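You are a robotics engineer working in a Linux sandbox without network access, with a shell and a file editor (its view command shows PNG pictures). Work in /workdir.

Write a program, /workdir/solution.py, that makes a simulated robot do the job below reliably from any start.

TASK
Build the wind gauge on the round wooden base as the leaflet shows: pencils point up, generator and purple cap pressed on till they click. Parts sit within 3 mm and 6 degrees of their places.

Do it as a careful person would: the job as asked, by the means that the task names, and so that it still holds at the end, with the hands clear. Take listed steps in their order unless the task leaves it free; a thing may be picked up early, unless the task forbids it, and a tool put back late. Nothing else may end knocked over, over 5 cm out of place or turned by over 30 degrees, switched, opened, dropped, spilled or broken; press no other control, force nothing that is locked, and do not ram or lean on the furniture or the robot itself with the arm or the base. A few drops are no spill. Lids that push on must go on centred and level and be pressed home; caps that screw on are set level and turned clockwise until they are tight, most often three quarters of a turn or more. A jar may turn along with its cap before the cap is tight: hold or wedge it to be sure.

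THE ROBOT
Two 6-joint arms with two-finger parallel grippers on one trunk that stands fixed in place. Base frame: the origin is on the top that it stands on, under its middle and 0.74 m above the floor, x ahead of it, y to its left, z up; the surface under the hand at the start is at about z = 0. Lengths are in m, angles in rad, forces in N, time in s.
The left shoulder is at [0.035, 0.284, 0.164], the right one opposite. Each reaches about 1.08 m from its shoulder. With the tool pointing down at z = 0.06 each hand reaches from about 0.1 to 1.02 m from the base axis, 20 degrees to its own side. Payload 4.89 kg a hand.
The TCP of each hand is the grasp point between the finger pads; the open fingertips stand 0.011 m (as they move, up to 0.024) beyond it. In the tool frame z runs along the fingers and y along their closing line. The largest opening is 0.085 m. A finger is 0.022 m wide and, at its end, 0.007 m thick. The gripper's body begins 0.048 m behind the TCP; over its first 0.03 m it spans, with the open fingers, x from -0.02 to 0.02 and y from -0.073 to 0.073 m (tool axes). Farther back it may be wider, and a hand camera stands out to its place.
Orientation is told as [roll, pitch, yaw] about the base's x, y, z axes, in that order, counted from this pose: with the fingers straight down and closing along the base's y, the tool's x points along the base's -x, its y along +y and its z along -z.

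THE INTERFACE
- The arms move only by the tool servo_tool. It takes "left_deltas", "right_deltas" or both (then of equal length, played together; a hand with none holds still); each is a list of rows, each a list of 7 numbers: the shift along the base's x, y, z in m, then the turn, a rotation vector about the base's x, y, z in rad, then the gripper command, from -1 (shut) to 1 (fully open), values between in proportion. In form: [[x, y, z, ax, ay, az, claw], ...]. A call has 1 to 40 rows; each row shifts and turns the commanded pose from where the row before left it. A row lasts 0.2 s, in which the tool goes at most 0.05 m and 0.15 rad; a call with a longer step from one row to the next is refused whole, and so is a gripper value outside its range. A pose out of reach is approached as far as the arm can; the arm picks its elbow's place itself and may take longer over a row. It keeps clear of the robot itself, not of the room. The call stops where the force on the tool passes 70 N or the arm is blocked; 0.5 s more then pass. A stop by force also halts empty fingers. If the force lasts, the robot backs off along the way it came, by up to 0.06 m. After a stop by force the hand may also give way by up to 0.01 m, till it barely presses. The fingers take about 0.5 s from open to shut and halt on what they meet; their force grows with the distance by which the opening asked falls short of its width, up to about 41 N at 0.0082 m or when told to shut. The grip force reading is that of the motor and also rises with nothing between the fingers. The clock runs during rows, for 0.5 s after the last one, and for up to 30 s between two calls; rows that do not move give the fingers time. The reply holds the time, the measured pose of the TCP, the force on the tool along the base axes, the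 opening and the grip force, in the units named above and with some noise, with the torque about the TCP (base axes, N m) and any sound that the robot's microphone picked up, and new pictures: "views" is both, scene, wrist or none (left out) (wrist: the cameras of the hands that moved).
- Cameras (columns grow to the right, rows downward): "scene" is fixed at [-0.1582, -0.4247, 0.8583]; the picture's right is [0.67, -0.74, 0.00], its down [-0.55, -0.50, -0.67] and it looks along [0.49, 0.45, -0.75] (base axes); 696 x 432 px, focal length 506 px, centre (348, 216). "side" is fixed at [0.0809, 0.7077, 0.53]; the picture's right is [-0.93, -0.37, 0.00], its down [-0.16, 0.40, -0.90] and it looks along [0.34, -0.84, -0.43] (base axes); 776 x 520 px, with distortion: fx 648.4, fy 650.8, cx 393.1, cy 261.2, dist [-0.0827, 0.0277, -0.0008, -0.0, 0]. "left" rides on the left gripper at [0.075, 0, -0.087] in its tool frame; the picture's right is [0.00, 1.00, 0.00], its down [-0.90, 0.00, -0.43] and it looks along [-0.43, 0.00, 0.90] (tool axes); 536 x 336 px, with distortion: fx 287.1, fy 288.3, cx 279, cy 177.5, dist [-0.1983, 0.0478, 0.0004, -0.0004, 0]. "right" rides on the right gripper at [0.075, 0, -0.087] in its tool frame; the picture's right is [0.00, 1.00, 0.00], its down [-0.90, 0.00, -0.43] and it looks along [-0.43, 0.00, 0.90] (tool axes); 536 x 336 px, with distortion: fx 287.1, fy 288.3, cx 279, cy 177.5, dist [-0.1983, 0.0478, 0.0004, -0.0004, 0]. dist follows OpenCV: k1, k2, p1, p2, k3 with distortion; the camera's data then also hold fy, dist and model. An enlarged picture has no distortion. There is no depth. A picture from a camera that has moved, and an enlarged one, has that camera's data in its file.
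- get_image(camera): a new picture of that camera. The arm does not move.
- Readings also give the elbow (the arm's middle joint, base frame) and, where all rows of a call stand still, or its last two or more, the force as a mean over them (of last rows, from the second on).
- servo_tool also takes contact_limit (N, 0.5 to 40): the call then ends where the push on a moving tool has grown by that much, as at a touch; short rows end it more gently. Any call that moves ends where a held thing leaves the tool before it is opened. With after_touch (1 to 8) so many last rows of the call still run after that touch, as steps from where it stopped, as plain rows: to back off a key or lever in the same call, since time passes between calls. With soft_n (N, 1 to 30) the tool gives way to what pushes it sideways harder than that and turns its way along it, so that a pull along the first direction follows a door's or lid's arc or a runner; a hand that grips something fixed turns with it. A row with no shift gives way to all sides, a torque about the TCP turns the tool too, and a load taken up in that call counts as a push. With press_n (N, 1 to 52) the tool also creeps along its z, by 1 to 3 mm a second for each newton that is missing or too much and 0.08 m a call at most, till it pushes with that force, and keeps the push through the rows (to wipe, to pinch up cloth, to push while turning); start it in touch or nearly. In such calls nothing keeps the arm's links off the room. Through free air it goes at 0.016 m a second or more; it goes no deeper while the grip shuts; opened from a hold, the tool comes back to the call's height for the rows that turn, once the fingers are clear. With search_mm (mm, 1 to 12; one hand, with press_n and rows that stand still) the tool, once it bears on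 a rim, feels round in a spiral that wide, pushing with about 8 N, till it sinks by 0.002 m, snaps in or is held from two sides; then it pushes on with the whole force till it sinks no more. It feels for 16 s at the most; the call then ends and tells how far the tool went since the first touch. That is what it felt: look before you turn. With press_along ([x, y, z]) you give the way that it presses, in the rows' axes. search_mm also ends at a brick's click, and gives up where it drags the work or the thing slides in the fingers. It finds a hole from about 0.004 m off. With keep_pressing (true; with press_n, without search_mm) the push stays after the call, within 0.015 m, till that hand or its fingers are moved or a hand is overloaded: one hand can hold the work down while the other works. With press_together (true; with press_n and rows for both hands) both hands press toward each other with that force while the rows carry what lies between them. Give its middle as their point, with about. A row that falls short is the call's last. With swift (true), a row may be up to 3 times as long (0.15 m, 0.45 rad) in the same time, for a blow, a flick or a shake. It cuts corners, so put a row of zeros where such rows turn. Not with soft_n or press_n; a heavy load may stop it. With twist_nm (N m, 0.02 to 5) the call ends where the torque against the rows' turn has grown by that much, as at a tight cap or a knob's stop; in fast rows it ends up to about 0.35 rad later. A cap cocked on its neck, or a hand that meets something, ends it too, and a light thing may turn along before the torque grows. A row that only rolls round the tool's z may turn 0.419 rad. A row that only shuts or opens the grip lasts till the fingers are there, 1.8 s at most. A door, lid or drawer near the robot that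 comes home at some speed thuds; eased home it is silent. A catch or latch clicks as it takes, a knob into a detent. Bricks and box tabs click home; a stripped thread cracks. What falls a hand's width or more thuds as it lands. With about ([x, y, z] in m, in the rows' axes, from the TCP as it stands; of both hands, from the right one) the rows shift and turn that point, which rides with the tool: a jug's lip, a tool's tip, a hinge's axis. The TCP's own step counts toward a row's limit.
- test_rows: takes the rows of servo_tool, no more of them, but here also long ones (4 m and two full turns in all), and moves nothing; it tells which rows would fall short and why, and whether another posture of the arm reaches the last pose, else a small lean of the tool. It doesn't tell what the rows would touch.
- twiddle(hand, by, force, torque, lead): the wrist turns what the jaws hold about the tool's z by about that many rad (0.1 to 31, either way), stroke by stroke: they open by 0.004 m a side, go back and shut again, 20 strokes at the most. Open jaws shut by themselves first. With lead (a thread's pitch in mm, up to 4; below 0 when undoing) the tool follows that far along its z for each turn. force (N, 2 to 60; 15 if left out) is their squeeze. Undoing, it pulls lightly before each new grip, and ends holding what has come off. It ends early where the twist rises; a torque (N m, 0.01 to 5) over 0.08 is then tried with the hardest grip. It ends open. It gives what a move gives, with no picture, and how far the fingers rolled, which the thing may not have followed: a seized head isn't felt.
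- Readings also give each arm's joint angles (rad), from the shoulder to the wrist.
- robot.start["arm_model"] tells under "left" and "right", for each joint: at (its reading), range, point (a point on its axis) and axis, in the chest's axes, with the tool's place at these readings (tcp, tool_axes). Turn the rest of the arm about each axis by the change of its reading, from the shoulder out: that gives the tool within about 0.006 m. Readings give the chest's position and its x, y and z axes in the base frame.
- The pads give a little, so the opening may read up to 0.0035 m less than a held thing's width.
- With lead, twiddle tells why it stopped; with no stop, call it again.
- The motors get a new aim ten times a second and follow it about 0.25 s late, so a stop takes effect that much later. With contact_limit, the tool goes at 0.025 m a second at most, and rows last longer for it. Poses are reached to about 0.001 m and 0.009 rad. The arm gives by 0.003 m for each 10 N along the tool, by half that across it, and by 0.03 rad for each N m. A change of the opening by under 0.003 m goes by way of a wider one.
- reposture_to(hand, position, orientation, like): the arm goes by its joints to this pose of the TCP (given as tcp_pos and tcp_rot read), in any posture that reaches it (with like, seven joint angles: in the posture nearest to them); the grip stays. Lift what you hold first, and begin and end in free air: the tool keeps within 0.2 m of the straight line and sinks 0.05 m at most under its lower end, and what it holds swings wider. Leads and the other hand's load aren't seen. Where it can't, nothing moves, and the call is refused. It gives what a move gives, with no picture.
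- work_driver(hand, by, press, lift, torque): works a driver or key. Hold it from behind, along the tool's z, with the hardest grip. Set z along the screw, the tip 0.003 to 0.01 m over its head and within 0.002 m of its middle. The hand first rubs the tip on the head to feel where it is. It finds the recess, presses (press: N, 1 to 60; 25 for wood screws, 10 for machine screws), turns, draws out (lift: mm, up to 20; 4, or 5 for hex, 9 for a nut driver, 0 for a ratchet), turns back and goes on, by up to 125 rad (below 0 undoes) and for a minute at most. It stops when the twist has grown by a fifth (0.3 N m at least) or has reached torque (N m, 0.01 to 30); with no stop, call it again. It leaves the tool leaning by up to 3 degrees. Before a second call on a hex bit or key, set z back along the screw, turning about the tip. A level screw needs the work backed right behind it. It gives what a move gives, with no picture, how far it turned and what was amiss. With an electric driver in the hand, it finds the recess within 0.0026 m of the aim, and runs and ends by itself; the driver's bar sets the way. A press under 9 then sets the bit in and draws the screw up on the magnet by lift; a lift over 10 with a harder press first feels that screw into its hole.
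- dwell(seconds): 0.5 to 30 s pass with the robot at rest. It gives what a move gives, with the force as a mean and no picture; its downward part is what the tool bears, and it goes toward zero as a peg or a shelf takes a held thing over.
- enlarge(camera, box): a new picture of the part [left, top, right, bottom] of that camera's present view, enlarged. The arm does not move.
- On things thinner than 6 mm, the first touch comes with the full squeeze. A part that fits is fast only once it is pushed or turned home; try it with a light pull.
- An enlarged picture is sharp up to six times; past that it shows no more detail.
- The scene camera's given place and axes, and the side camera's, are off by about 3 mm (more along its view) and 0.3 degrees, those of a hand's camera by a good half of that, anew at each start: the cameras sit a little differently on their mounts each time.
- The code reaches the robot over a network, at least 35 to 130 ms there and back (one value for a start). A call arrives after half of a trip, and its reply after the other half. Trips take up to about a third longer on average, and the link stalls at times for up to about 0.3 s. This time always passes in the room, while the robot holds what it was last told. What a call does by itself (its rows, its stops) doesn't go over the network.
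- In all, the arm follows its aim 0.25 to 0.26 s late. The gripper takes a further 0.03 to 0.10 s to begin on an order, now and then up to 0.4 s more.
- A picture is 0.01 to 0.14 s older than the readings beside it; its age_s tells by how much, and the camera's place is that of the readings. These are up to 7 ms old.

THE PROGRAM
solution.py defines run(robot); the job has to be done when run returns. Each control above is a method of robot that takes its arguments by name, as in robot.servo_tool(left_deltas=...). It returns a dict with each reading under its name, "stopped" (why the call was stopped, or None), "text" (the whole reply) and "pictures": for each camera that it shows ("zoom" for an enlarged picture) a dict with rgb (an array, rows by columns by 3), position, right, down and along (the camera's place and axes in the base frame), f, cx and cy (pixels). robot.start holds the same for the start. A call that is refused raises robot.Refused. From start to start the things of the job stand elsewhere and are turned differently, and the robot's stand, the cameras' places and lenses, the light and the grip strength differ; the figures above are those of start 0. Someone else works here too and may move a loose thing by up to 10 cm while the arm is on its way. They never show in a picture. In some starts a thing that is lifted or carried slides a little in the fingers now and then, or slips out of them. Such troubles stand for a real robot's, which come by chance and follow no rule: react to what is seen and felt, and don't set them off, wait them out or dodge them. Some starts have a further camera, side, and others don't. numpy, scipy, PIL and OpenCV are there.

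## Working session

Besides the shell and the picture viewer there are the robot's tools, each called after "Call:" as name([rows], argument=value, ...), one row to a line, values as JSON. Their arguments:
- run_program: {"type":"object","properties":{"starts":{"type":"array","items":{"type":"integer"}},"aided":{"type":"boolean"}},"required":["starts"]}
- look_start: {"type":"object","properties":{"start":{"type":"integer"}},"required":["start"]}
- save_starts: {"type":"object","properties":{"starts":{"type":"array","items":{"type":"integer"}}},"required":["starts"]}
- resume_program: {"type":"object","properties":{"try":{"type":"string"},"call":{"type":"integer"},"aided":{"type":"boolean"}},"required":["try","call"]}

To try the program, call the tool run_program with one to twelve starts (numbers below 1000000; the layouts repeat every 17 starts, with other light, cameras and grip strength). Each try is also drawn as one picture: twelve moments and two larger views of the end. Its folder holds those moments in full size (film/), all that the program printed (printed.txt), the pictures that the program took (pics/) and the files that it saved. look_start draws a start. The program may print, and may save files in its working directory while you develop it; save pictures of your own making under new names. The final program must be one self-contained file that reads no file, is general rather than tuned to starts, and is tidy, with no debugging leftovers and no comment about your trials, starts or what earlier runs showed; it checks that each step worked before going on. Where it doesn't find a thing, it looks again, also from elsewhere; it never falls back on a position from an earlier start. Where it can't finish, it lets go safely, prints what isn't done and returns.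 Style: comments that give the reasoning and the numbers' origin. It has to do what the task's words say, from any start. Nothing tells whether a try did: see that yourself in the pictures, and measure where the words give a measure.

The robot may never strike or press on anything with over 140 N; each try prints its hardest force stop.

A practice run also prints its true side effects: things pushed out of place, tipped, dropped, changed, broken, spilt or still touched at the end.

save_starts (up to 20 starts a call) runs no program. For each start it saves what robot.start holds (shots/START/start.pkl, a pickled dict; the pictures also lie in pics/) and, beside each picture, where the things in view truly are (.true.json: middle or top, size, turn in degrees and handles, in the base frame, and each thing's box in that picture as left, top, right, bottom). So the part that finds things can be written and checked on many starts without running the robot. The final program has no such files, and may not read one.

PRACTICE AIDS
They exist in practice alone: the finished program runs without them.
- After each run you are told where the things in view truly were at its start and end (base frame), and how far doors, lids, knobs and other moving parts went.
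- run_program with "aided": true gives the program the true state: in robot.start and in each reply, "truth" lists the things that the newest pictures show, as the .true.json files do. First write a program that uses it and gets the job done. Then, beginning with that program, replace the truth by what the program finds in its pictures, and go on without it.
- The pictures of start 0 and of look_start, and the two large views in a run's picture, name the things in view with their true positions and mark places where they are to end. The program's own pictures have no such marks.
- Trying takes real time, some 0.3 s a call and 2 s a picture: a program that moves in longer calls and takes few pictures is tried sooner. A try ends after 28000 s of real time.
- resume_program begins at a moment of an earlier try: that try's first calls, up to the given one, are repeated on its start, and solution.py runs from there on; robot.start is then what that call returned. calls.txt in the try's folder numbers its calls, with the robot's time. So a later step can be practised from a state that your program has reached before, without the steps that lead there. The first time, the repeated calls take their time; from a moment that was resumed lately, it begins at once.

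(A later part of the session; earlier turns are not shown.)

Call:
run_program(starts=[18,19,21,22,23,25,27,28,29,30,32,33], aided=true)

```text
start 18: the program ran to its end; ended at 1769 s after 856 calls; force stops 0; side effects: none; picture: runs/023_start18/film.png
truly, at the start (base frame, m): half pencil middle [0.27, 0.32, 0.056], turned -90.0 degrees; spacer sleeve middle [0.215, 0.077, 0.032], turned -85.0 degrees; half pencil middle [0.325, 0.32, 0.056], turned -70.0 degrees; spacer sleeve middle [0.229, 0.362, 0.032], turned 175.0 degrees; half pencil middle [0.38, 0.32, 0.056], turned -50.0 degrees; spacer sleeve middle [0.157, 0.315, 0.02], turned 13.0 degrees; tower deck middle [0.334, 0.463, 0.022], turned -90.0 degrees; rotor hub middle [0.164, 0.081, 0.009], turned -95.0 degrees; wind scoop middle [0.436, -0.01, 0.019], turned 151.0 degrees; wind scoop middle [0.447, 0.077, 0.02], turned 99.0 degrees; wind scoop middle [0.169, -0.069, 0.007], turned 75.0 degrees; wind scoop middle [0.351, -0.03, 0.023], turned -85.0 degrees; locking disc middle [0.228, -0.044, 0.016], turned 21.0 degrees; small generator middle [0.438, -0.072, 0.043], turned 69.0 degrees; spindle cap middle [0.173, 0.207, 0.008], turned 157.0 degrees; wind gauge leaflet middle [0.612, 0.198, 0.133], turned -89.0 degrees
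truly, at the end (base frame, m): half pencil middle [0.319, 0.174, 0.068], turned -88.0 degrees; spacer sleeve middle [0.373, 0.205, 0.064], turned -82.0 degrees; half pencil middle [0.32, 0.236, 0.068], turned -76.0 degrees; spacer sleeve middle [0.319, 0.236, 0.064], turned 128.0 degrees; half pencil middle [0.373, 0.205, 0.068], turned -60.0 degrees; spacer sleeve middle [0.319, 0.174, 0.064], turned -53.0 degrees; tower deck middle [0.334, 0.197, 0.094], turned 149.0 degrees; rotor hub middle [0.338, 0.205, 0.128], turned -90.0 degrees; wind scoop middle [0.333, 0.161, 0.128], turned -90.0 degrees; wind scoop middle [0.382, 0.2, 0.128], turned 0.0 degrees; wind scoop middle [0.295, 0.21, 0.128], turned 180.0 degrees; wind scoop middle [0.344, 0.248, 0.128], turned 90.0 degrees; locking disc middle [0.339, 0.205, 0.141], turned -51.0 degrees; small generator middle [0.338, 0.205, 0.123], turned 88.0 degrees; spindle cap middle [0.338, 0.205, 0.153], turned -162.0 degrees; orange t-shirt middle [0.359, -0.391, 0.039], its own corners (two of the hem, then the upper outer ends) [[0.419, -0.367, 0.005], [0.368, -0.414, 0.005], [0.251, -0.381, 0.005], [0.334, -0.352, 0.005]], the middle of its top edge [0.343, -0.369, 0.08], 17% lying open
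sleeve 3: there is no clear way for right hand
generator: left arm fell short of its goal: out of reach
hub: hub is not where it was seen
scoop 3: hands cannot meet
scoop 4: there is no clear way for right hand
scoop 4: there is no clear way for right hand
scoop 4: right arm fell short of its goal: out of reach
done 15

start 19: the program ran to its end; ended at 1514 s after 751 calls; force stops 0; side effects: none; picture: runs/023_start19/film.png
truly, at the start (base frame, m): half pencil middle [0.27, 0.27, 0.056], turned -90.0 degrees; spacer sleeve middle [0.422, 0.341, 0.032], turned -92.0 degrees; half pencil middle [0.325, 0.27, 0.056], turned -70.0 degrees; spacer sleeve middle [0.231, 0.137, 0.032], turned 128.0 degrees; half pencil middle [0.38, 0.27, 0.056], turned -50.0 degrees; spacer sleeve middle [0.295, 0.436, 0.032], turned -9.0 degrees; tower deck middle [0.154, 0.281, 0.014], turned 134.0 degrees; rotor hub middle [0.47, -0.117, 0.021], turned -157.0 degrees; wind scoop middle [0.412, 0.076, 0.019], turned 154.0 degrees; wind scoop middle [0.19, 0.038, 0.015], turned -9.0 degrees; wind scoop middle [0.181, -0.056, 0.011], turned 141.0 degrees; wind scoop middle [0.273, -0.054, 0.019], turned 141.0 degrees; locking disc middle [0.157, -0.187, 0.004], turned -139.0 degrees; small generator middle [0.174, 0.145, 0.031], turned -168.0 degrees; spindle cap middle [0.437, 0.016, 0.02], turned 145.0 degrees; wind gauge leaflet middle [0.602, 0.154, 0.133], turned -91.0 degrees
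truly, at the end (base frame, m): half pencil middle [0.318, 0.125, 0.068], turned -90.0 degrees; spacer sleeve middle [0.318, 0.188, 0.064], turned -92.0 degrees; half pencil middle [0.318, 0.188, 0.068], turned -100.0 degrees; spacer sleeve middle [0.372, 0.157, 0.064], turned 111.0 degrees; half pencil middle [0.372, 0.157, 0.068], turned -66.0 degrees; spacer sleeve middle [0.318, 0.125, 0.064], turned -25.0 degrees; tower deck middle [0.332, 0.165, 0.094], turned 30.0 degrees; rotor hub middle [0.337, 0.157, 0.128], turned -86.0 degrees; wind scoop middle [0.335, 0.114, 0.128], turned -86.0 degrees; wind scoop middle [0.38, 0.156, 0.128], turned 4.0 degrees; wind scoop middle [0.293, 0.159, 0.128], turned -176.0 degrees; wind scoop middle [0.338, 0.201, 0.128], turned 94.0 degrees; locking disc middle [0.337, 0.157, 0.141], turned -90.0 degrees; small generator middle [0.337, 0.158, 0.123], turned -130.0 degrees; spindle cap middle [0.337, 0.158, 0.153], turned 156.0 degrees; tower base middle [0.336, 0.156, 0.028], turned -90.0 degrees
sleeve 2: sleeve does not show in its place
done 15

start 21: the program ran to its end; ended at 1565 s after 729 calls; force stops 1, the hardest at 70 N; side effects: none; picture: runs/023_start21/film.png
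truly, at the start (base frame, m): half pencil middle [0.27, 0.07, 0.056], turned -90.0 degrees; spacer sleeve middle [0.197, 0.115, 0.032], turned 10.0 degrees; half pencil middle [0.325, 0.07, 0.056], turned -70.0 degrees; spacer sleeve middle [0.439, -0.101, 0.032], turned -134.0 degrees; half pencil middle [0.38, 0.07, 0.056], turned -50.0 degrees; spacer sleeve middle [0.391, 0.307, 0.007], turned -178.0 degrees; tower deck middle [0.16, 0.014, 0.015], turned 24.0 degrees; rotor hub middle [0.185, -0.198, 0.016], turned -162.0 degrees; wind scoop middle [0.156, -0.112, 0.007], turned 30.0 degrees; wind scoop middle [0.452, 0.101, 0.019], turned 117.0 degrees; wind scoop middle [0.402, -0.213, 0.019], turned -174.0 degrees; wind scoop middle [0.17, -0.266, 0.007], turned -97.0 degrees; locking disc middle [0.295, -0.138, 0.016], turned -83.0 degrees; small generator middle [0.46, -0.3, 0.043], turned 56.0 degrees; spindle cap middle [0.235, -0.296, 0.02], turned -119.0 degrees; wind gauge leaflet middle [0.599, -0.041, 0.133], turned -94.0 degrees
truly, at the end (base frame, m): half pencil middle [0.357, -0.065, 0.068], turned -120.0 degrees; spacer sleeve middle [0.361, -0.003, 0.064], turned -8.0 degrees; half pencil middle [0.361, -0.003, 0.068], turned -66.0 degrees; spacer sleeve middle [0.413, -0.038, 0.064], turned -138.0 degrees; half pencil middle [0.413, -0.037, 0.068], turned -68.0 degrees; spacer sleeve middle [0.357, -0.065, 0.064], turned -131.0 degrees; tower deck middle [0.386, -0.035, 0.094], turned -94.0 degrees; rotor hub middle [0.377, -0.035, 0.128], turned -3.0 degrees; wind scoop middle [0.268, 0.208, 0.021], turned 83.0 degrees; wind scoop middle [0.503, 0.103, 0.019], turned 113.0 degrees; wind scoop middle [0.431, -0.207, 0.019], turned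 -178.0 degrees; wind scoop middle [0.17, -0.266, 0.007], turned -97.0 degrees; locking disc middle [0.33, -0.125, 0.016], turned -87.0 degrees; small generator middle [0.377, -0.035, 0.123], turned 84.0 degrees; spindle cap middle [0.259, -0.278, 0.02], turned -124.0 degrees; tower base middle [0.377, -0.035, 0.028], turned -94.0 degrees
pencil 2: pencil has been moved
sleeve 3: fingers met something on way to sleeve
sleeve 3: fingers met something on way to sleeve
generator: there is no clear way for right hand
scoop 1: scoop slipped out of right hand
scoop 1: scoop had to be moved to get a grip on it
scoop 1: fingers did not close on scoop as planned
scoop 1: scoop slipped out of right hand
scoop 1: scoop slipped out of right hand
scoop 1: scoop had to be moved to get a grip on it
scoop 1: scoop had to be moved to get a grip on it
scoop 1: scoop had to be moved to get a grip on it
scoop 1: fingers did not close on scoop as planned
scoop 1: scoop does not show in fingers
done 9

start 22: the program ran to its end; ended at 1659 s after 800 calls; force stops 0; side effects: none; picture: runs/023_start22/film.png
truly, at the start (base frame, m): half pencil middle [0.27, 0.32, 0.056], turned -90.0 degrees; spacer sleeve middle [0.393, 0.486, 0.032], turned 80.0 degrees; half pencil middle [0.325, 0.32, 0.056], turned -70.0 degrees; spacer sleeve middle [0.302, 0.349, 0.032], turned -48.0 degrees; half pencil middle [0.38, 0.32, 0.056], turned -50.0 degrees; spacer sleeve middle [0.458, 0.122, 0.032], turned -33.0 degrees; tower deck middle [0.334, 0.463, 0.022], turned -90.0 degrees; rotor hub middle [0.303, 0.088, 0.021], turned -59.0 degrees; wind scoop middle [0.385, 0.094, 0.02], turned -106.0 degrees; wind scoop middle [0.413, 0.024, 0.019], turned 179.0 degrees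; wind scoop middle [0.193, 0.279, 0.015], turned 62.0 degrees; wind scoop middle [0.355, -0.042, 0.022], turned -173.0 degrees; locking disc middle [0.159, 0.023, 0.004], turned -129.0 degrees; small generator middle [0.211, -0.036, 0.043], turned -179.0 degrees; spindle cap middle [0.419, -0.089, 0.02], turned 159.0 degrees; pink wiping cloth middle [0.276, 0.708, 0.026], its own corners [[0.311, 0.62, 0.014], [0.299, 0.691, 0.005], [0.241, 0.831, 0.046], [0.314, 0.649, 0.037]], 24% lying open
truly, at the end (base frame, m): half pencil middle [0.317, 0.174, 0.068], turned -97.0 degrees; spacer sleeve middle [0.317, 0.173, 0.064], turned 5.0 degrees; half pencil middle [0.318, 0.236, 0.068], turned -73.0 degrees; spacer sleeve middle [0.318, 0.236, 0.064], turned -61.0 degrees; half pencil middle [0.371, 0.205, 0.068], turned -46.0 degrees; spacer sleeve middle [0.372, 0.205, 0.064], turned -14.0 degrees; tower deck middle [0.343, 0.204, 0.094], turned -91.0 degrees; rotor hub middle [0.335, 0.204, 0.128], turned -4.0 degrees; wind scoop middle [0.327, 0.161, 0.128], turned -94.0 degrees; wind scoop middle [0.343, 0.248, 0.128], turned 86.0 degrees; wind scoop middle [0.378, 0.196, 0.128], turned -4.0 degrees; wind scoop middle [0.291, 0.212, 0.128], turned 176.0 degrees; locking disc middle [0.334, 0.205, 0.141], turned 151.0 degrees; small generator middle [0.334, 0.204, 0.123], turned -164.0 degrees; spindle cap middle [0.334, 0.204, 0.153], turned -180.0 degrees; tower base middle [0.336, 0.205, 0.028], turned -90.0 degrees
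scoop 4: there is no clear way for left hand
scoop 4: scoop had to be moved to get a grip on it
scoop 4: fingers did not close on scoop as planned
done 15

start 23: the program ran to its end; ended at 1866 s after 839 calls; force stops 0; side effects: none; picture: runs/023_start23/film.png
truly, at the start (base frame, m): half pencil middle [0.27, 0.27, 0.056], turned -90.0 degrees; spacer sleeve middle [0.459, 0.197, 0.032], turned 14.0 degrees; half pencil middle [0.325, 0.27, 0.056], turned -70.0 degrees; spacer sleeve middle [0.219, 0.321, 0.032], turned -117.0 degrees; half pencil middle [0.38, 0.27, 0.056], turned -50.0 degrees; spacer sleeve middle [0.174, 0.303, 0.02], turned -66.0 degrees; tower deck middle [0.334, 0.413, 0.022], turned -90.0 degrees; rotor hub middle [0.239, 0.121, 0.021], turned 77.0 degrees; wind scoop middle [0.438, 0.054, 0.019], turned 129.0 degrees; wind scoop middle [0.332, 0.028, 0.022], turned 165.0 degrees; wind scoop middle [0.284, -0.078, 0.019], turned 139.0 degrees; wind scoop middle [0.474, -0.114, 0.012], turned -37.0 degrees; locking disc middle [0.186, 0.031, 0.012], turned 26.0 degrees; small generator middle [0.233, 0.188, 0.043], turned -48.0 degrees; spindle cap middle [0.177, -0.02, 0.008], turned 14.0 degrees; tower base middle [0.335, 0.155, 0.028], turned -90.0 degrees
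truly, at the end (base frame, m): spacer sleeve middle [0.372, 0.155, 0.064], turned 14.0 degrees; half pencil middle [0.317, 0.186, 0.068], turned -77.0 degrees; spacer sleeve middle [0.318, 0.186, 0.064], turned -162.0 degrees; half pencil middle [0.371, 0.155, 0.068], turned -63.0 degrees; spacer sleeve middle [0.318, 0.124, 0.064], turned -180.0 degrees; tower deck middle [0.331, 0.148, 0.094], turned 150.0 degrees; rotor hub middle [0.335, 0.156, 0.128], turned 93.0 degrees; wind scoop middle [0.333, 0.112, 0.127], turned -87.0 degrees; wind scoop middle [0.332, 0.028, 0.022], turned 165.0 degrees; wind scoop middle [0.379, 0.153, 0.127], turned 3.0 degrees; wind scoop middle [0.498, -0.158, 0.007], turned -92.0 degrees; locking disc middle [0.186, 0.031, 0.011], turned 26.0 degrees; small generator middle [0.335, 0.156, 0.123], turned -43.0 degrees; spindle cap middle [0.177, -0.02, 0.008], turned 14.0 degrees; tower base middle [0.335, 0.155, 0.028], turned -90.0 degrees; grey work board middle [0.335, 0.155, 0.02], turned -90.0 degrees
pencil 3: right arm fell short of its goal: out of reach
sleeve 3: there is no clear way for right hand
hub: hub is not where it was seen
scoop 2: fingers did not close on scoop as planned
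scoop 3: scoop is not where it was seen
scoop 3: scoop had to be moved to get a grip on it
scoop 3: scoop is not where it was seen
scoop 3: scoop had to be moved to get a grip on it
scoop 3: scoop had to be moved to get a grip on it
scoop 3: scoop had to be moved to get a grip on it
scoop 3: scoop had to be moved to get a grip on it
scoop 3: scoop is not where it was seen
scoop 3: scoop had to be moved to get a grip on it
scoop 3: scoop had to be moved to get a grip on it
done 11

start 25: the program ran to its end; ended at 1782 s after 924 calls; force stops 0; side effects: none; picture: runs/023_start25/film.png
truly, at the start (base frame, m): half pencil middle [0.27, 0.27, 0.056], turned -90.0 degrees; spacer sleeve middle [0.23, 0.08, 0.032], turned -115.0 degrees; half pencil middle [0.325, 0.27, 0.056], turned -70.0 degrees; spacer sleeve middle [0.41, 0.294, 0.032], turned 136.0 degrees; half pencil middle [0.38, 0.27, 0.056], turned -50.0 degrees; spacer sleeve middle [0.379, 0.024, 0.032], turned -126.0 degrees; tower deck middle [0.334, 0.413, 0.022], turned -90.0 degrees; rotor hub middle [0.269, -0.134, 0.021], turned -101.0 degrees; wind scoop middle [0.297, 0.0, 0.019], turned 92.0 degrees; wind scoop middle [0.369, -0.02, 0.033], turned -1.0 degrees; wind scoop middle [0.419, -0.077, 0.019], turned -37.0 degrees; wind scoop middle [0.169, -0.088, 0.007], turned -121.0 degrees; locking disc middle [0.238, 0.166, 0.016], turned 10.0 degrees; small generator middle [0.177, 0.048, 0.031], turned -36.0 degrees; spindle cap middle [0.18, 0.0, 0.008], turned 90.0 degrees; wind gauge leaflet middle [0.59, 0.218, 0.133], turned -87.0 degrees
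truly, at the end (base frame, m): half pencil middle [0.317, 0.126, 0.068], turned -91.0 degrees; spacer sleeve middle [0.319, 0.188, 0.064], turned -115.0 degrees; half pencil middle [0.319, 0.188, 0.068], turned -92.0 degrees; spacer sleeve middle [0.317, 0.126, 0.064], turned 135.0 degrees; half pencil middle [0.372, 0.156, 0.068], turned -40.0 degrees; spacer sleeve middle [0.372, 0.156, 0.064], turned -51.0 degrees; tower deck middle [0.347, 0.156, 0.094], turned -91.0 degrees; rotor hub middle [0.338, 0.157, 0.128], turned -71.0 degrees; wind scoop middle [0.347, 0.114, 0.128], turned -71.0 degrees; wind scoop middle [0.38, 0.166, 0.128], turned 19.0 degrees; wind scoop middle [0.328, 0.2, 0.128], turned 109.0 degrees; wind scoop middle [0.295, 0.148, 0.128], turned -161.0 degrees; locking disc middle [0.338, 0.156, 0.141], turned 48.0 degrees; small generator middle [0.338, 0.157, 0.123], turned -35.0 degrees; spindle cap middle [0.338, 0.157, 0.153], turned -158.0 degrees; safety goggles middle [0.61, 0.775, 0.037], turned -70.0 degrees
scoop 1: right arm fell short of its goal: out of reach
scoop 4: right arm fell short of its goal: stopped in ro
scoop 4: scoop does not go in
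cap: cap had to be moved to get a grip on it
done 15

start 27: the program ran to its end; ended at 1744 s after 787 calls; force stops 0; side effects: none; picture: runs/023_start27/film.png
truly, at the start (base frame, m): half pencil middle [0.27, 0.32, 0.056], turned -90.0 degrees; spacer sleeve middle [0.187, 0.373, 0.02], turned -122.0 degrees; half pencil middle [0.325, 0.32, 0.056], turned -70.0 degrees; spacer sleeve middle [0.164, 0.291, 0.007], turned -88.0 degrees; half pencil middle [0.38, 0.32, 0.056], turned -50.0 degrees; spacer sleeve middle [0.217, 0.226, 0.032], turned -159.0 degrees; tower deck middle [0.334, 0.463, 0.022], turned -90.0 degrees; rotor hub middle [0.272, -0.04, 0.021], turned 104.0 degrees; wind scoop middle [0.368, -0.006, 0.019], turned -14.0 degrees; wind scoop middle [0.152, -0.108, 0.011], turned -144.0 degrees; wind scoop middle [0.134, 0.011, 0.007], turned -106.0 degrees; wind scoop middle [0.231, 0.156, 0.019], turned 57.0 degrees; locking disc middle [0.44, 0.064, 0.016], turned -164.0 degrees; small generator middle [0.16, 0.11, 0.031], turned -159.0 degrees; spindle cap middle [0.313, 0.05, 0.02], turned 161.0 degrees; wind gauge leaflet middle [0.604, 0.14, 0.133], turned -95.0 degrees
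truly, at the end (base frame, m): half pencil middle [0.318, 0.175, 0.068], turned -90.0 degrees; spacer sleeve middle [0.318, 0.237, 0.064], turned -108.0 degrees; half pencil middle [0.318, 0.237, 0.068], turned -67.0 degrees; spacer sleeve middle [0.319, 0.175, 0.064], turned -157.0 degrees; half pencil middle [0.372, 0.206, 0.068], turned -48.0 degrees; spacer sleeve middle [0.373, 0.206, 0.064], turned 170.0 degrees; tower deck middle [0.332, 0.198, 0.094], turned 150.0 degrees; rotor hub middle [0.337, 0.205, 0.128], turned 179.0 degrees; wind scoop middle [0.331, 0.162, 0.128], turned -91.0 degrees; wind scoop middle [0.152, -0.108, 0.011], turned -144.0 degrees; wind scoop middle [0.342, 0.249, 0.129], turned 89.0 degrees; wind scoop middle [0.38, 0.2, 0.127], turned -1.0 degrees; locking disc middle [0.44, 0.064, 0.016], turned -164.0 degrees; small generator middle [0.337, 0.205, 0.123], turned -162.0 degrees; spindle cap middle [0.313, 0.05, 0.02], turned 161.0 degrees; wind gauge leaflet middle [0.604, 0.14, 0.133], turned -95.0 degrees
sleeve 1: left arm fell short of its goal: out of reach
sleeve 2: no camera can get a view of that spot
scoop 3: there is no clear way for left hand
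scoop 3: there is no clear way for left hand
scoop 3: hands cannot meet
scoop 4: there is no clear way for left hand
scoop 4: there is no clear way for left hand
scoop 4: there is no clear way for left hand
scoop 4: there is no clear way for left hand
scoop 4: there is no clear way for left hand
scoop 4: there is no clear way for left hand
scoop 4: there is no clear way for left hand
scoop 4: there is no clear way for left hand
scoop 4: there is no clear way for left hand
scoop 4: there is no clear way for left hand
done 12

start 28: the program ran to its end; ended at 1729 s after 796 calls; force stops 0; side effects: none; picture: runs/023_start28/film.png
truly, at the start (base frame, m): half pencil middle [0.22, 0.32, 0.056], turned -90.0 degrees; spacer sleeve middle [0.284, 0.367, 0.032], turned -78.0 degrees; half pencil middle [0.275, 0.32, 0.056], turned -70.0 degrees; spacer sleeve middle [0.348, 0.37, 0.032], turned 70.0 degrees; half pencil middle [0.33, 0.32, 0.056], turned -50.0 degrees; spacer sleeve middle [0.215, 0.116, 0.032], turned 165.0 degrees; tower deck middle [0.284, 0.463, 0.022], turned -90.0 degrees; rotor hub middle [0.158, 0.33, 0.021], turned -82.0 degrees; wind scoop middle [0.165, 0.07, 0.019], turned 88.0 degrees; wind scoop middle [0.121, -0.002, 0.011], turned 180.0 degrees; wind scoop middle [0.365, -0.005, 0.019], turned 62.0 degrees; wind scoop middle [0.223, 0.009, 0.019], turned 7.0 degrees; locking disc middle [0.162, -0.08, 0.016], turned 102.0 degrees; small generator middle [0.171, 0.22, 0.043], turned 52.0 degrees; spindle cap middle [0.237, -0.038, 0.02], turned 80.0 degrees; pink wiping cloth middle [0.226, 0.708, 0.026], its own corners [[0.261, 0.62, 0.014], [0.249, 0.691, 0.005], [0.191, 0.831, 0.046], [0.264, 0.649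, 0.037]], 24% lying open
truly, at the end (base frame, m): half pencil middle [0.269, 0.175, 0.068], turned -157.0 degrees; spacer sleeve middle [0.269, 0.238, 0.064], turned -154.0 degrees; half pencil middle [0.269, 0.237, 0.068], turned -72.0 degrees; spacer sleeve middle [0.269, 0.175, 0.064], turned 127.0 degrees; half pencil middle [0.323, 0.206, 0.068], turned -45.0 degrees; spacer sleeve middle [0.323, 0.206, 0.064], turned 167.0 degrees; tower deck middle [0.297, 0.207, 0.094], turned -89.0 degrees; rotor hub middle [0.289, 0.207, 0.128], turned -88.0 degrees; wind scoop middle [0.286, 0.163, 0.128], turned -88.0 degrees; wind scoop middle [0.245, 0.21, 0.128], turned -178.0 degrees; wind scoop middle [0.292, 0.25, 0.128], turned 92.0 degrees; wind scoop middle [0.332, 0.204, 0.128], turned 2.0 degrees; locking disc middle [0.289, 0.207, 0.141], turned 153.0 degrees; small generator middle [0.288, 0.206, 0.123], turned 41.0 degrees; spindle cap middle [0.288, 0.206, 0.153], turned 97.0 degrees; safety goggles middle [0.56, 0.825, 0.037], turned -70.0 degrees
scoop 4: no camera can get a view of that spot
done 15

start 29: the program ran to its end; ended at 2117 s after 964 calls; force stops 0; side effects: none; picture: runs/023_start29/film.png
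truly, at the start (base frame, m): half pencil middle [0.27, 0.07, 0.056], turned -90.0 degrees; spacer sleeve middle [0.206, 0.008, 0.032], turned -7.0 degrees; half pencil middle [0.325, 0.07, 0.056], turned -70.0 degrees; spacer sleeve middle [0.418, 0.017, 0.032], turned 162.0 degrees; half pencil middle [0.38, 0.07, 0.056], turned -50.0 degrees; spacer sleeve middle [0.22, -0.124, 0.032], turned 69.0 degrees; tower deck middle [0.334, 0.213, 0.022], turned -90.0 degrees; rotor hub middle [0.228, -0.244, 0.021], turned 170.0 degrees; wind scoop middle [0.19, -0.289, 0.011], turned 139.0 degrees; wind scoop middle [0.405, -0.168, 0.019], turned -121.0 degrees; wind scoop middle [0.295, -0.166, 0.019], turned 19.0 degrees; wind scoop middle [0.145, -0.198, 0.007], turned -113.0 degrees; locking disc middle [0.22, -0.038, 0.016], turned 54.0 degrees; small generator middle [0.157, -0.15, 0.031], turned 87.0 degrees; spindle cap middle [0.46, -0.14, 0.02], turned 147.0 degrees; wind gauge leaflet middle [0.608, 0.029, 0.133], turned -94.0 degrees
truly, at the end (base frame, m): half pencil middle [0.317, -0.077, 0.068], turned -109.0 degrees; spacer sleeve middle [0.318, -0.014, 0.064], turned -8.0 degrees; half pencil middle [0.318, -0.014, 0.068], turned -56.0 degrees; spacer sleeve middle [0.371, -0.046, 0.064], turned 152.0 degrees; half pencil middle [0.371, -0.046, 0.068], turned -57.0 degrees; spacer sleeve middle [0.317, -0.078, 0.064], turned 88.0 degrees; tower deck middle [0.344, -0.045, 0.094], turned -90.0 degrees; rotor hub middle [0.335, -0.045, 0.128], turned -179.0 degrees; wind scoop middle [0.332, -0.089, 0.128], turned -89.0 degrees; wind scoop middle [0.339, -0.002, 0.128], turned 92.0 degrees; wind scoop middle [0.379, -0.049, 0.127], turned 1.0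 degrees; wind scoop middle [0.275, 0.21, 0.019], turned 40.0 degrees; locking disc middle [0.22, -0.038, 0.016], turned 54.0 degrees; small generator middle [0.335, -0.045, 0.123], turned 131.0 degrees; spindle cap middle [0.46, -0.14, 0.02], turned 147.0 degrees; wind gauge leaflet middle [0.608, 0.029, 0.133], turned -94.0 degrees
scoop 1: fingers did not close on scoop as planned
scoop 1: scoop is not where it was seen
scoop 3: fingers met something on way to scoop
scoop 4: there is no clear way for left hand
scoop 4: no camera can get a view of that spot
scoop 4: no camera can get a view of that spot
scoop 4: no camera can get a view of that spot
scoop 4: no camera can get a view of that spot
scoop 4: no camera can get a view of that spot
scoop 4: no camera can get a view of that spot
scoop 4: no camera can get a view of that spot
scoop 4: no camera can get a view of that spot
scoop 4: no camera can get a view of that spot
done 12

start 30: the program ran to its end; ended at 1724 s after 819 calls; force stops 0; side effects: none; picture: runs/023_start30/film.png
truly, at the start (base frame, m): half pencil middle [0.27, 0.27, 0.056], turned -90.0 degrees; spacer sleeve middle [0.369, 0.312, 0.032], turned -52.0 degrees; half pencil middle [0.325, 0.27, 0.056], turned -70.0 degrees; spacer sleeve middle [0.21, 0.319, 0.032], turned -89.0 degrees; half pencil middle [0.38, 0.27, 0.056], turned -50.0 degrees; spacer sleeve middle [0.429, 0.348, 0.032], turned -173.0 degrees; tower deck middle [0.334, 0.413, 0.022], turned -90.0 degrees; rotor hub middle [0.275, 0.034, 0.021], turned -75.0 degrees; wind scoop middle [0.413, 0.276, 0.019], turned -90.0 degrees; wind scoop middle [0.173, 0.111, 0.007], turned -99.0 degrees; wind scoop middle [0.239, -0.223, 0.009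], turned 71.0 degrees; wind scoop middle [0.422, -0.022, 0.019], turned -110.0 degrees; locking disc middle [0.186, 0.008, 0.011], turned -111.0 degrees; small generator middle [0.441, -0.117, 0.043], turned 136.0 degrees; spindle cap middle [0.428, 0.111, 0.02], turned 62.0 degrees; wind gauge leaflet middle [0.599, 0.134, 0.133], turned -95.0 degrees
truly, at the end (base frame, m): half pencil middle [0.317, 0.125, 0.068], turned -108.0 degrees; spacer sleeve middle [0.371, 0.156, 0.064], turned -57.0 degrees; half pencil middle [0.317, 0.187, 0.068], turned -72.0 degrees; spacer sleeve middle [0.317, 0.187, 0.064], turned -125.0 degrees; half pencil middle [0.371, 0.156, 0.068], turned -67.0 degrees; spacer sleeve middle [0.317, 0.125, 0.064], turned 173.0 degrees; tower deck middle [0.344, 0.155, 0.094], turned -91.0 degrees; rotor hub middle [0.335, 0.155, 0.128], turned -1.0 degrees; wind scoop middle [0.33, 0.112, 0.128], turned -91.0 degrees; wind scoop middle [0.379, 0.15, 0.127], turned -1.0 degrees; wind scoop middle [0.267, -0.193, 0.009], turned -180.0 degrees; wind scoop middle [0.34, 0.199, 0.129], turned 89.0 degrees; locking disc middle [0.185, 0.008, 0.011], turned -110.0 degrees; small generator middle [0.335, 0.155, 0.123], turned 144.0 degrees; spindle cap middle [0.428, 0.111, 0.02], turned 62.0 degrees; orange t-shirt middle [0.359, -0.441, 0.039], its own corners (two of the hem, then the upper outer ends) [[0.419, -0.417, 0.005], [0.368, -0.464, 0.005], [0.251, -0.431, 0.005], [0.334, -0.402, 0.005]], the middle of its top edge [0.343, -0.419, 0.08], 17% lying open
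generator: generator has been moved
scoop 4: scoop slipped out of left hand
scoop 4: fingers did not close on scoop as planned
scoop 4: scoop had to be moved to get a grip on it
scoop 4: fingers did not close on scoop as planned
scoop 4: scoop had to be moved to get a grip on it
scoop 4: scoop is not where it was seen
scoop 4: scoop had to be moved to get a grip on it
scoop 4: scoop is not where it was seen
scoop 4: scoop is not where it was seen
scoop 4: scoop had to be moved to get a grip on it
done 12

start 32: the program ran to its end; ended at 1873 s after 946 calls; force stops 0; side effects: none; picture: runs/023_start32/film.png
truly, at the start (base frame, m): half pencil middle [0.27, 0.07, 0.056], turned -90.0 degrees; spacer sleeve middle [0.424, 0.131, 0.032], turned -138.0 degrees; half pencil middle [0.325, 0.07, 0.056], turned -70.0 degrees; spacer sleeve middle [0.227, 0.09, 0.032], turned 81.0 degrees; half pencil middle [0.38, 0.07, 0.056], turned -50.0 degrees; spacer sleeve middle [0.428, -0.111, 0.032], turned -13.0 degrees; tower deck middle [0.334, 0.213, 0.022], turned -90.0 degrees; rotor hub middle [0.185, -0.377, 0.017], turned -17.0 degrees; wind scoop middle [0.401, -0.196, 0.019], turned -22.0 degrees; wind scoop middle [0.183, -0.234, 0.008], turned -93.0 degrees; wind scoop middle [0.273, -0.274, 0.019], turned -101.0 degrees; wind scoop middle [0.506, -0.331, 0.007], turned 60.0 degrees; locking disc middle [0.21, -0.072, 0.016], turned -63.0 degrees; small generator middle [0.439, 0.078, 0.043], turned -44.0 degrees; spindle cap middle [0.416, -0.233, 0.02], turned -19.0 degrees; wind gauge leaflet middle [0.614, -0.051, 0.133], turned -87.0 degrees
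truly, at the end (base frame, m): half pencil middle [0.316, -0.074, 0.068], turned -103.0 degrees; spacer sleeve middle [0.317, -0.075, 0.064], turned -148.0 degrees; half pencil middle [0.317, -0.012, 0.068], turned -73.0 degrees; spacer sleeve middle [0.316, -0.012, 0.064], turned 63.0 degrees; half pencil middle [0.37, -0.045, 0.068], turned -60.0 degrees; spacer sleeve middle [0.371, -0.045, 0.064], turned -11.0 degrees; tower deck middle [0.343, -0.044, 0.094], turned -91.0 degrees; rotor hub middle [0.334, -0.044, 0.128], turned -1.0 degrees; wind scoop middle [0.328, -0.088, 0.128], turned -91.0 degrees; wind scoop middle [0.34, -0.001, 0.129], turned 89.0 degrees; wind scoop middle [0.377, -0.05, 0.127], turned -1.0 degrees; wind scoop middle [0.512, -0.336, 0.008], turned 56.0 degrees; locking disc middle [0.21, -0.072, 0.016], turned -63.0 degrees; small generator middle [0.334, -0.044, 0.123], turned -35.0 degrees; spindle cap middle [0.416, -0.233, 0.02], turned -19.0 degrees; wind gauge leaflet middle [0.614, -0.051, 0.133], turned -87.0 degrees
pencil 3: pencil does not go in
pencil 3: pencil does not go in
pencil 3: pencil does not go in
scoop 4: scoop had to be moved to get a grip on it
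scoop 4: scoop had to be moved to get a grip on it
scoop 4: scoop had to be moved to get a grip on it
scoop 4: scoop had to be moved to get a grip on it
scoop 4: scoop had to be moved to get a grip on it
scoop 4: scoop had to be moved to get a grip on it
scoop 4: scoop had to be moved to get a grip on it
scoop 4: scoop had to be moved to get a grip on it
scoop 4: scoop had to be moved to get a grip on it
scoop 4: scoop had to be moved to get a grip on it
done 12

start 33: the program ran to its end; ended at 1817 s after 847 calls; force stops 0; side effects: none; picture: runs/023_start33/film.png
truly, at the start (base frame, m): half pencil middle [0.27, 0.17, 0.056], turned -90.0 degrees; spacer sleeve middle [0.293, 0.141, 0.032], turned 21.0 degrees; half pencil middle [0.325, 0.17, 0.056], turned -70.0 degrees; spacer sleeve middle [0.24, 0.001, 0.032], turned 137.0 degrees; half pencil middle [0.38, 0.17, 0.056], turned -50.0 degrees; spacer sleeve middle [0.434, -0.111, 0.032], turned 101.0 degrees; tower deck middle [0.187, 0.219, 0.02], turned -178.0 degrees; rotor hub middle [0.179, -0.001, 0.015], turned 6.0 degrees; wind scoop middle [0.407, -0.069, 0.019], turned -29.0 degrees; wind scoop middle [0.281, -0.138, 0.019], turned -36.0 degrees; wind scoop middle [0.44, -0.193, 0.019], turned 95.0 degrees; wind scoop middle [0.173, -0.082, 0.007], turned 62.0 degrees; locking disc middle [0.231, -0.182, 0.016], turned -135.0 degrees; small generator middle [0.14, -0.13, 0.012], turned 93.0 degrees; spindle cap middle [0.302, -0.233, 0.02], turned 160.0 degrees; wind gauge leaflet middle [0.617, 0.006, 0.133], turned -91.0 degrees
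truly, at the end (base frame, m): half pencil middle [0.318, 0.025, 0.068], turned -104.0 degrees; spacer sleeve middle [0.372, 0.056, 0.064], turned -7.0 degrees; half pencil middle [0.318, 0.088, 0.068], turned -106.0 degrees; spacer sleeve middle [0.318, 0.087, 0.064], turned 132.0 degrees; half pencil middle [0.372, 0.056, 0.068], turned -43.0 degrees; spacer sleeve middle [0.318, 0.025, 0.064], turned 101.0 degrees; tower deck middle [0.332, 0.049, 0.094], turned 150.0 degrees; rotor hub middle [0.337, 0.056, 0.128], turned -90.0 degrees; wind scoop middle [0.332, 0.013, 0.128], turned -90.0 degrees; wind scoop middle [0.381, 0.052, 0.127], turned 0.0 degrees; wind scoop middle [0.517, 0.274, 0.007], turned -96.0 degrees; wind scoop middle [0.342, 0.1, 0.128], turned 90.0 degrees; locking disc middle [0.231, -0.182, 0.016], turned -135.0 degrees; small generator middle [0.337, 0.056, 0.123], turned 69.0 degrees; spindle cap middle [0.302, -0.233, 0.02], turned 160.0 degrees; safety goggles middle [0.61, 0.675, 0.037], turned -70.0 degrees
deck: there is no clear way for right hand
scoop 4: hands cannot meet
scoop 4: no camera can get a view of that spot
scoop 4: no camera can get a view of that spot
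scoop 4: no camera can get a view of that spot
scoop 4: scoop slipped out of left hand
scoop 4: scoop slipped out of left hand
scoop 4: scoop had to be moved to get a grip on it
scoop 4: scoop had to be moved to get a grip on it
scoop 4: scoop had to be moved to get a grip on it
scoop 4: scoop had to be moved to get a grip on it
done 12
```

```bash
cd /workdir
grep -h "TEXT" runs/023_*/log.txt | grep -v heard | sed 's/[0-9.]\+/N/g' | cut -c1-200 | sort | uniq -c | sort -rn | head -30; grep -l Traceback runs/023_*/log.txt; grep "^end" runs/023_*/log.txt | cut -c10-; grep -n -B6 -A3 "70 N\|passed" runs/023_start21/log.txt | cut -c1-260 | head -40
```

```text
    480       TEXT ['hardest press of base, trunk or arm so far: N N', 'stops so far: N'] ['hardest press of base, trunk or arm so far', 'stops so far']
    107       TEXT ['hardest press of base, trunk or arm so far: N N'] ['hardest press of base, trunk or arm so far']
     75       TEXT ['stops so far: N, the hardest at N N'] ['stops so far']
     14       TEXT ['left hand out of reach, approached as far as the arm can: row N (row N: the arm would meet the other arm; short by N m and N rad)'] []
     13       TEXT ['the right forearm leant on something, up to N N', 'hardest press of base, trunk or arm so far: N N'] ['the right forearm leant on something, up to N N', 'hardest press of base, trunk or a
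      7       TEXT ['right hand out of reach, approached as far as the arm can: row N (row N: the arm would meet the other arm; short by N m and N rad)'] []
      3       TEXT ['the right forearm leant on something, up to N N', 'hardest press of base, trunk or arm so far: N N', 'stops so far: N', 'stopped in row N (right hand): the arm was blocked (forearm on som
      3       TEXT ["stopped in row N (left hand): the force on the tool changed by as much as was asked; the commanded pose now lies on the row's line, as far along as the tool got"] ['stopped in row N (left
      2       TEXT ['stopped in row N (right hand): the held thing left the tool; the commanded pose is now the measured one'] ['stopped in row N (right hand)']
      2       TEXT ["right hand out of reach, approached as far as the arm can: row N (row N: the arm would meet the robot's body; short by N m and N rad)"] []
      2       TEXT ["left hand out of reach, approached as far as the arm can: row N (row N: the arm would meet the robot's body; short by N m and N rad)"] []
      1       TEXT ['the right forearm leant on something, up to N N'] ['the right forearm leant on something, up to N N']
      1       TEXT ['the right forearm leant on something, up to N N', 'hardest press of base, trunk or arm so far: N N', 'stops so far: N'] ['the right forearm leant on something, up to N N', 'hardest press 
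      1       TEXT ['stops so far: N, the hardest at N N', 'stopped in row N (right hand): the held thing left the tool; the commanded pose is now the measured one'] ['stops so far', 'stopped in row N (right 
      1       TEXT ['stops so far: N, the hardest at N N', 'stopped in row N (right hand): the force on the tool passed its limit at N N (the readings are from after the stop); the commanded pose is now the m
      1       TEXT ['stopped in row N (left hand): the held thing left the tool; the commanded pose is now the measured one'] ['stopped in row N (left hand)']
start18/log.txt:end call 856 pics 245 real 2937 in calls 2089
start19/log.txt:end call 751 pics 217 real 2469 in calls 1828
start21/log.txt:end call 729 pics 235 real 2458 in calls 1677
start22/log.txt:end call 800 pics 233 real 2685 in calls 2008
start23/log.txt:end call 839 pics 280 real 2922 in calls 1960
start25/log.txt:end call 924 pics 254 real 2863 in calls 2230
start27/log.txt:end call 787 pics 244 real 2774 in calls 1965
start28/log.txt:end call 796 pics 223 real 2870 in calls 2050
start29/log.txt:end call 964 pics 269 real 3221 in calls 2407
start30/log.txt:end call 819 pics 259 real 2711 in calls 1937
start32/log.txt:end call 946 pics 273 real 2899 in calls 2153
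start33/log.txt:end call 847 pics 249 real 2870 in calls 2133
682-   fit611_163_scoop moved[ 0.23  0.05  0.28  0.23  0.17 -0.21] at[185.61  21.72   4.13] tilt89.2 sc[0.59 0.71 0.79]
683- > close_on
684-   #612 t1259.1 r 5r d[  0.18   1.37 -10.59] c-0.01 {'soft_n': 30, 'contact_limit': 5} -> [163.3 -35.4  55.5] F[0.6, -0.2, -0.4] op42.1 
685-   #613 t1261.5 r 9r d[  0.95   0.72 -30.38] c-0.01 {'soft_n': 30, 'contact_limit': 5} -> [164.5 -33.8  24.7] F[0.4, 0.3, -0.2] op42.1 
686-   #614 t1262.5 r 2r d[-0.24 -0.87 -0.02] c-0.01 {'press_n': 1} -> [164.2 -35.   25.7] F[0.5, 0.0, 0.1] op42.1 
687-   #615 t1263.9 r 3r d[0. 0. 0.] c-1.00 {} -> [164.4 -35.2  26.7] F[-0.3, -0.1, 2.33] op30.4 
688:   #616 t1264.8 r 7r d[ 0.  0. 60.] c-1.00 {'soft_n': 30} -> [163.6 -34.6  29.7] F[-3.8, -1.2, 7.0] op27.7 stopped in row 2 (right hand): the force on the tool passed its limit at 70 N (the readings are from after the stop); the commanded pose is now the m
689:      TEXT ['stops so far: 1, the hardest at 70 N', 'stopped in row 2 (right hand): the force on the tool passed its limit at 70 N (the readings are from after the stop); the commanded pose is now the measured one'] ['stops so far', 'stopped in row 2 (righ
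690- > hand_over
691-   #617 t1266.4 r 15r d[224.26 226.07 102.21] c-1.00 {} -> [226.3  27.4  54.1] F[0.3, 0.0, -0.9] op0.0 stopped in row 5 (right hand): the held thing left the tool; the commanded pose is now the measured one
692:      TEXT ['stops so far: 1, the hardest at 70 N', 'stopped in row 5 (right hand): the held thing left the tool; the commanded pose is now the measured one'] ['stops so far', 'stopped in row 5 (right hand)']
693-  SETBACK the scoop slipped out of the right hand
694- > scan
695-   #618 t1269.6 r 12r d[-69.74 -11.95 237.72] c0.04 {} -> [155.8  16.6 292.3] F[-0.05, 0.21, 0.27] op44.1 
696:      TEXT ['stops so far: 1, the hardest at 70 N'] ['stops so far']
697-   #619 t1272.0 l 9r d[ -83.23 -112.77  -83.  ] c0.04 {} -> [349.7  68.7 208.9] F[-0.15, -0.32, 0.07] op44.3 
698:      TEXT ['stops so far: 1, the hardest at 70 N'] ['stops so far']
699:      TEXT ['stops so far: 1, the hardest at 70 N'] ['stops so far']
700-   rec622_164_green at[419.35 -61.53  23.7 ] tilt103 ev-9 like[0.] err44.9 t0.4
701-   rec623_165_green at[338.37 -32.41 101.61] tilt80 ev2 like[nan] err46.2 t1.1
702-   rec624_166_blue at[387.19 -44.24  39.22] tilt175 ev-23 like[0.24] err55.6 t1.2
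--
712-   rec631_176_metal at[250.76 120.07  26.36] tilt81 ev-5 like[0.32] err209.4 t1.4
713-   rec631_177_black at[256.24 103.93  26.07] tilt111 ev46 like[0.83] err240.7 t1.1
714- > scan
715- > scan
716- > inspect
717-   #632 t1290.2 l 11r d[ -91.48   23.21 -121.79] c0.04 {} -> [259.5  91.9  86.7] F[0.11, 0.08, -0.16] op44.3 
718:      TEXT ['stops so far: 1, the hardest at 70 N'] ['stops so far']
719:      TEXT ['stops so far: 1, the hardest at 70 N'] ['stops so far']
720-   rec634_178_red at[225.86  55.72  12.93] tilt88 ev5 like[0.74] err5.2 t5.9
721-   rec636_179_yellow at[317.35  77.79  49.81] tilt150 ev4 like[0.53] err12.6 t4.0
722-   #637 t1298.0 r 12r d[-159.19 -154.95   97.08] c0.04 {} -> [  -2.2 -139.2  388.7] F[-0.14, -0.22, 0.28] op44.1 
723:      TEXT ['stops so far: 1, the hardest at 70 N'] ['stops so far']
724-   #638 t1302.6 l 20r d[-46.44 -80.24  -4.37] c0.04 {} -> [210.5  10.3  83.4] F[0.06, -0.18, 0.06] op44.3 
725:      TEXT ['stops so far: 1, the hardest at 70 N'] ['stops so far']
726:      TEXT ['stops so far: 1, the hardest at 70 N'] ['stops so far']
727-   rec640_180_red at[224.4   58.58   8.96] tilt89 ev-80 like[0.82 0.84] err0.7 t6.6
728- plan inf 2.2s
729- > loosen
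```

```bash
cd /workdir; wc -l src/*.py; ls runs | tail -20
```

```text
   111 src/10_head.py
   192 src/20_shapes.py
   149 src/30_parts.py
   166 src/40_arms.py
   364 src/45_vision.py
   198 src/46_finding.py
   152 src/48_room.py
   333 src/50_rig.py
   271 src/55_grips.py
   234 src/60_eyes.py
   315 src/70_work.py
    11 src/80_run.py
  2496 total
019_start14
019_start3
019_start6
019_start7
019_start9
020_start3
021_start3
022_start3
023_start18
023_start19
023_start21
023_start22
023_start23
023_start25
023_start27
023_start28
023_start29
023_start30
023_start32
023_start33
```

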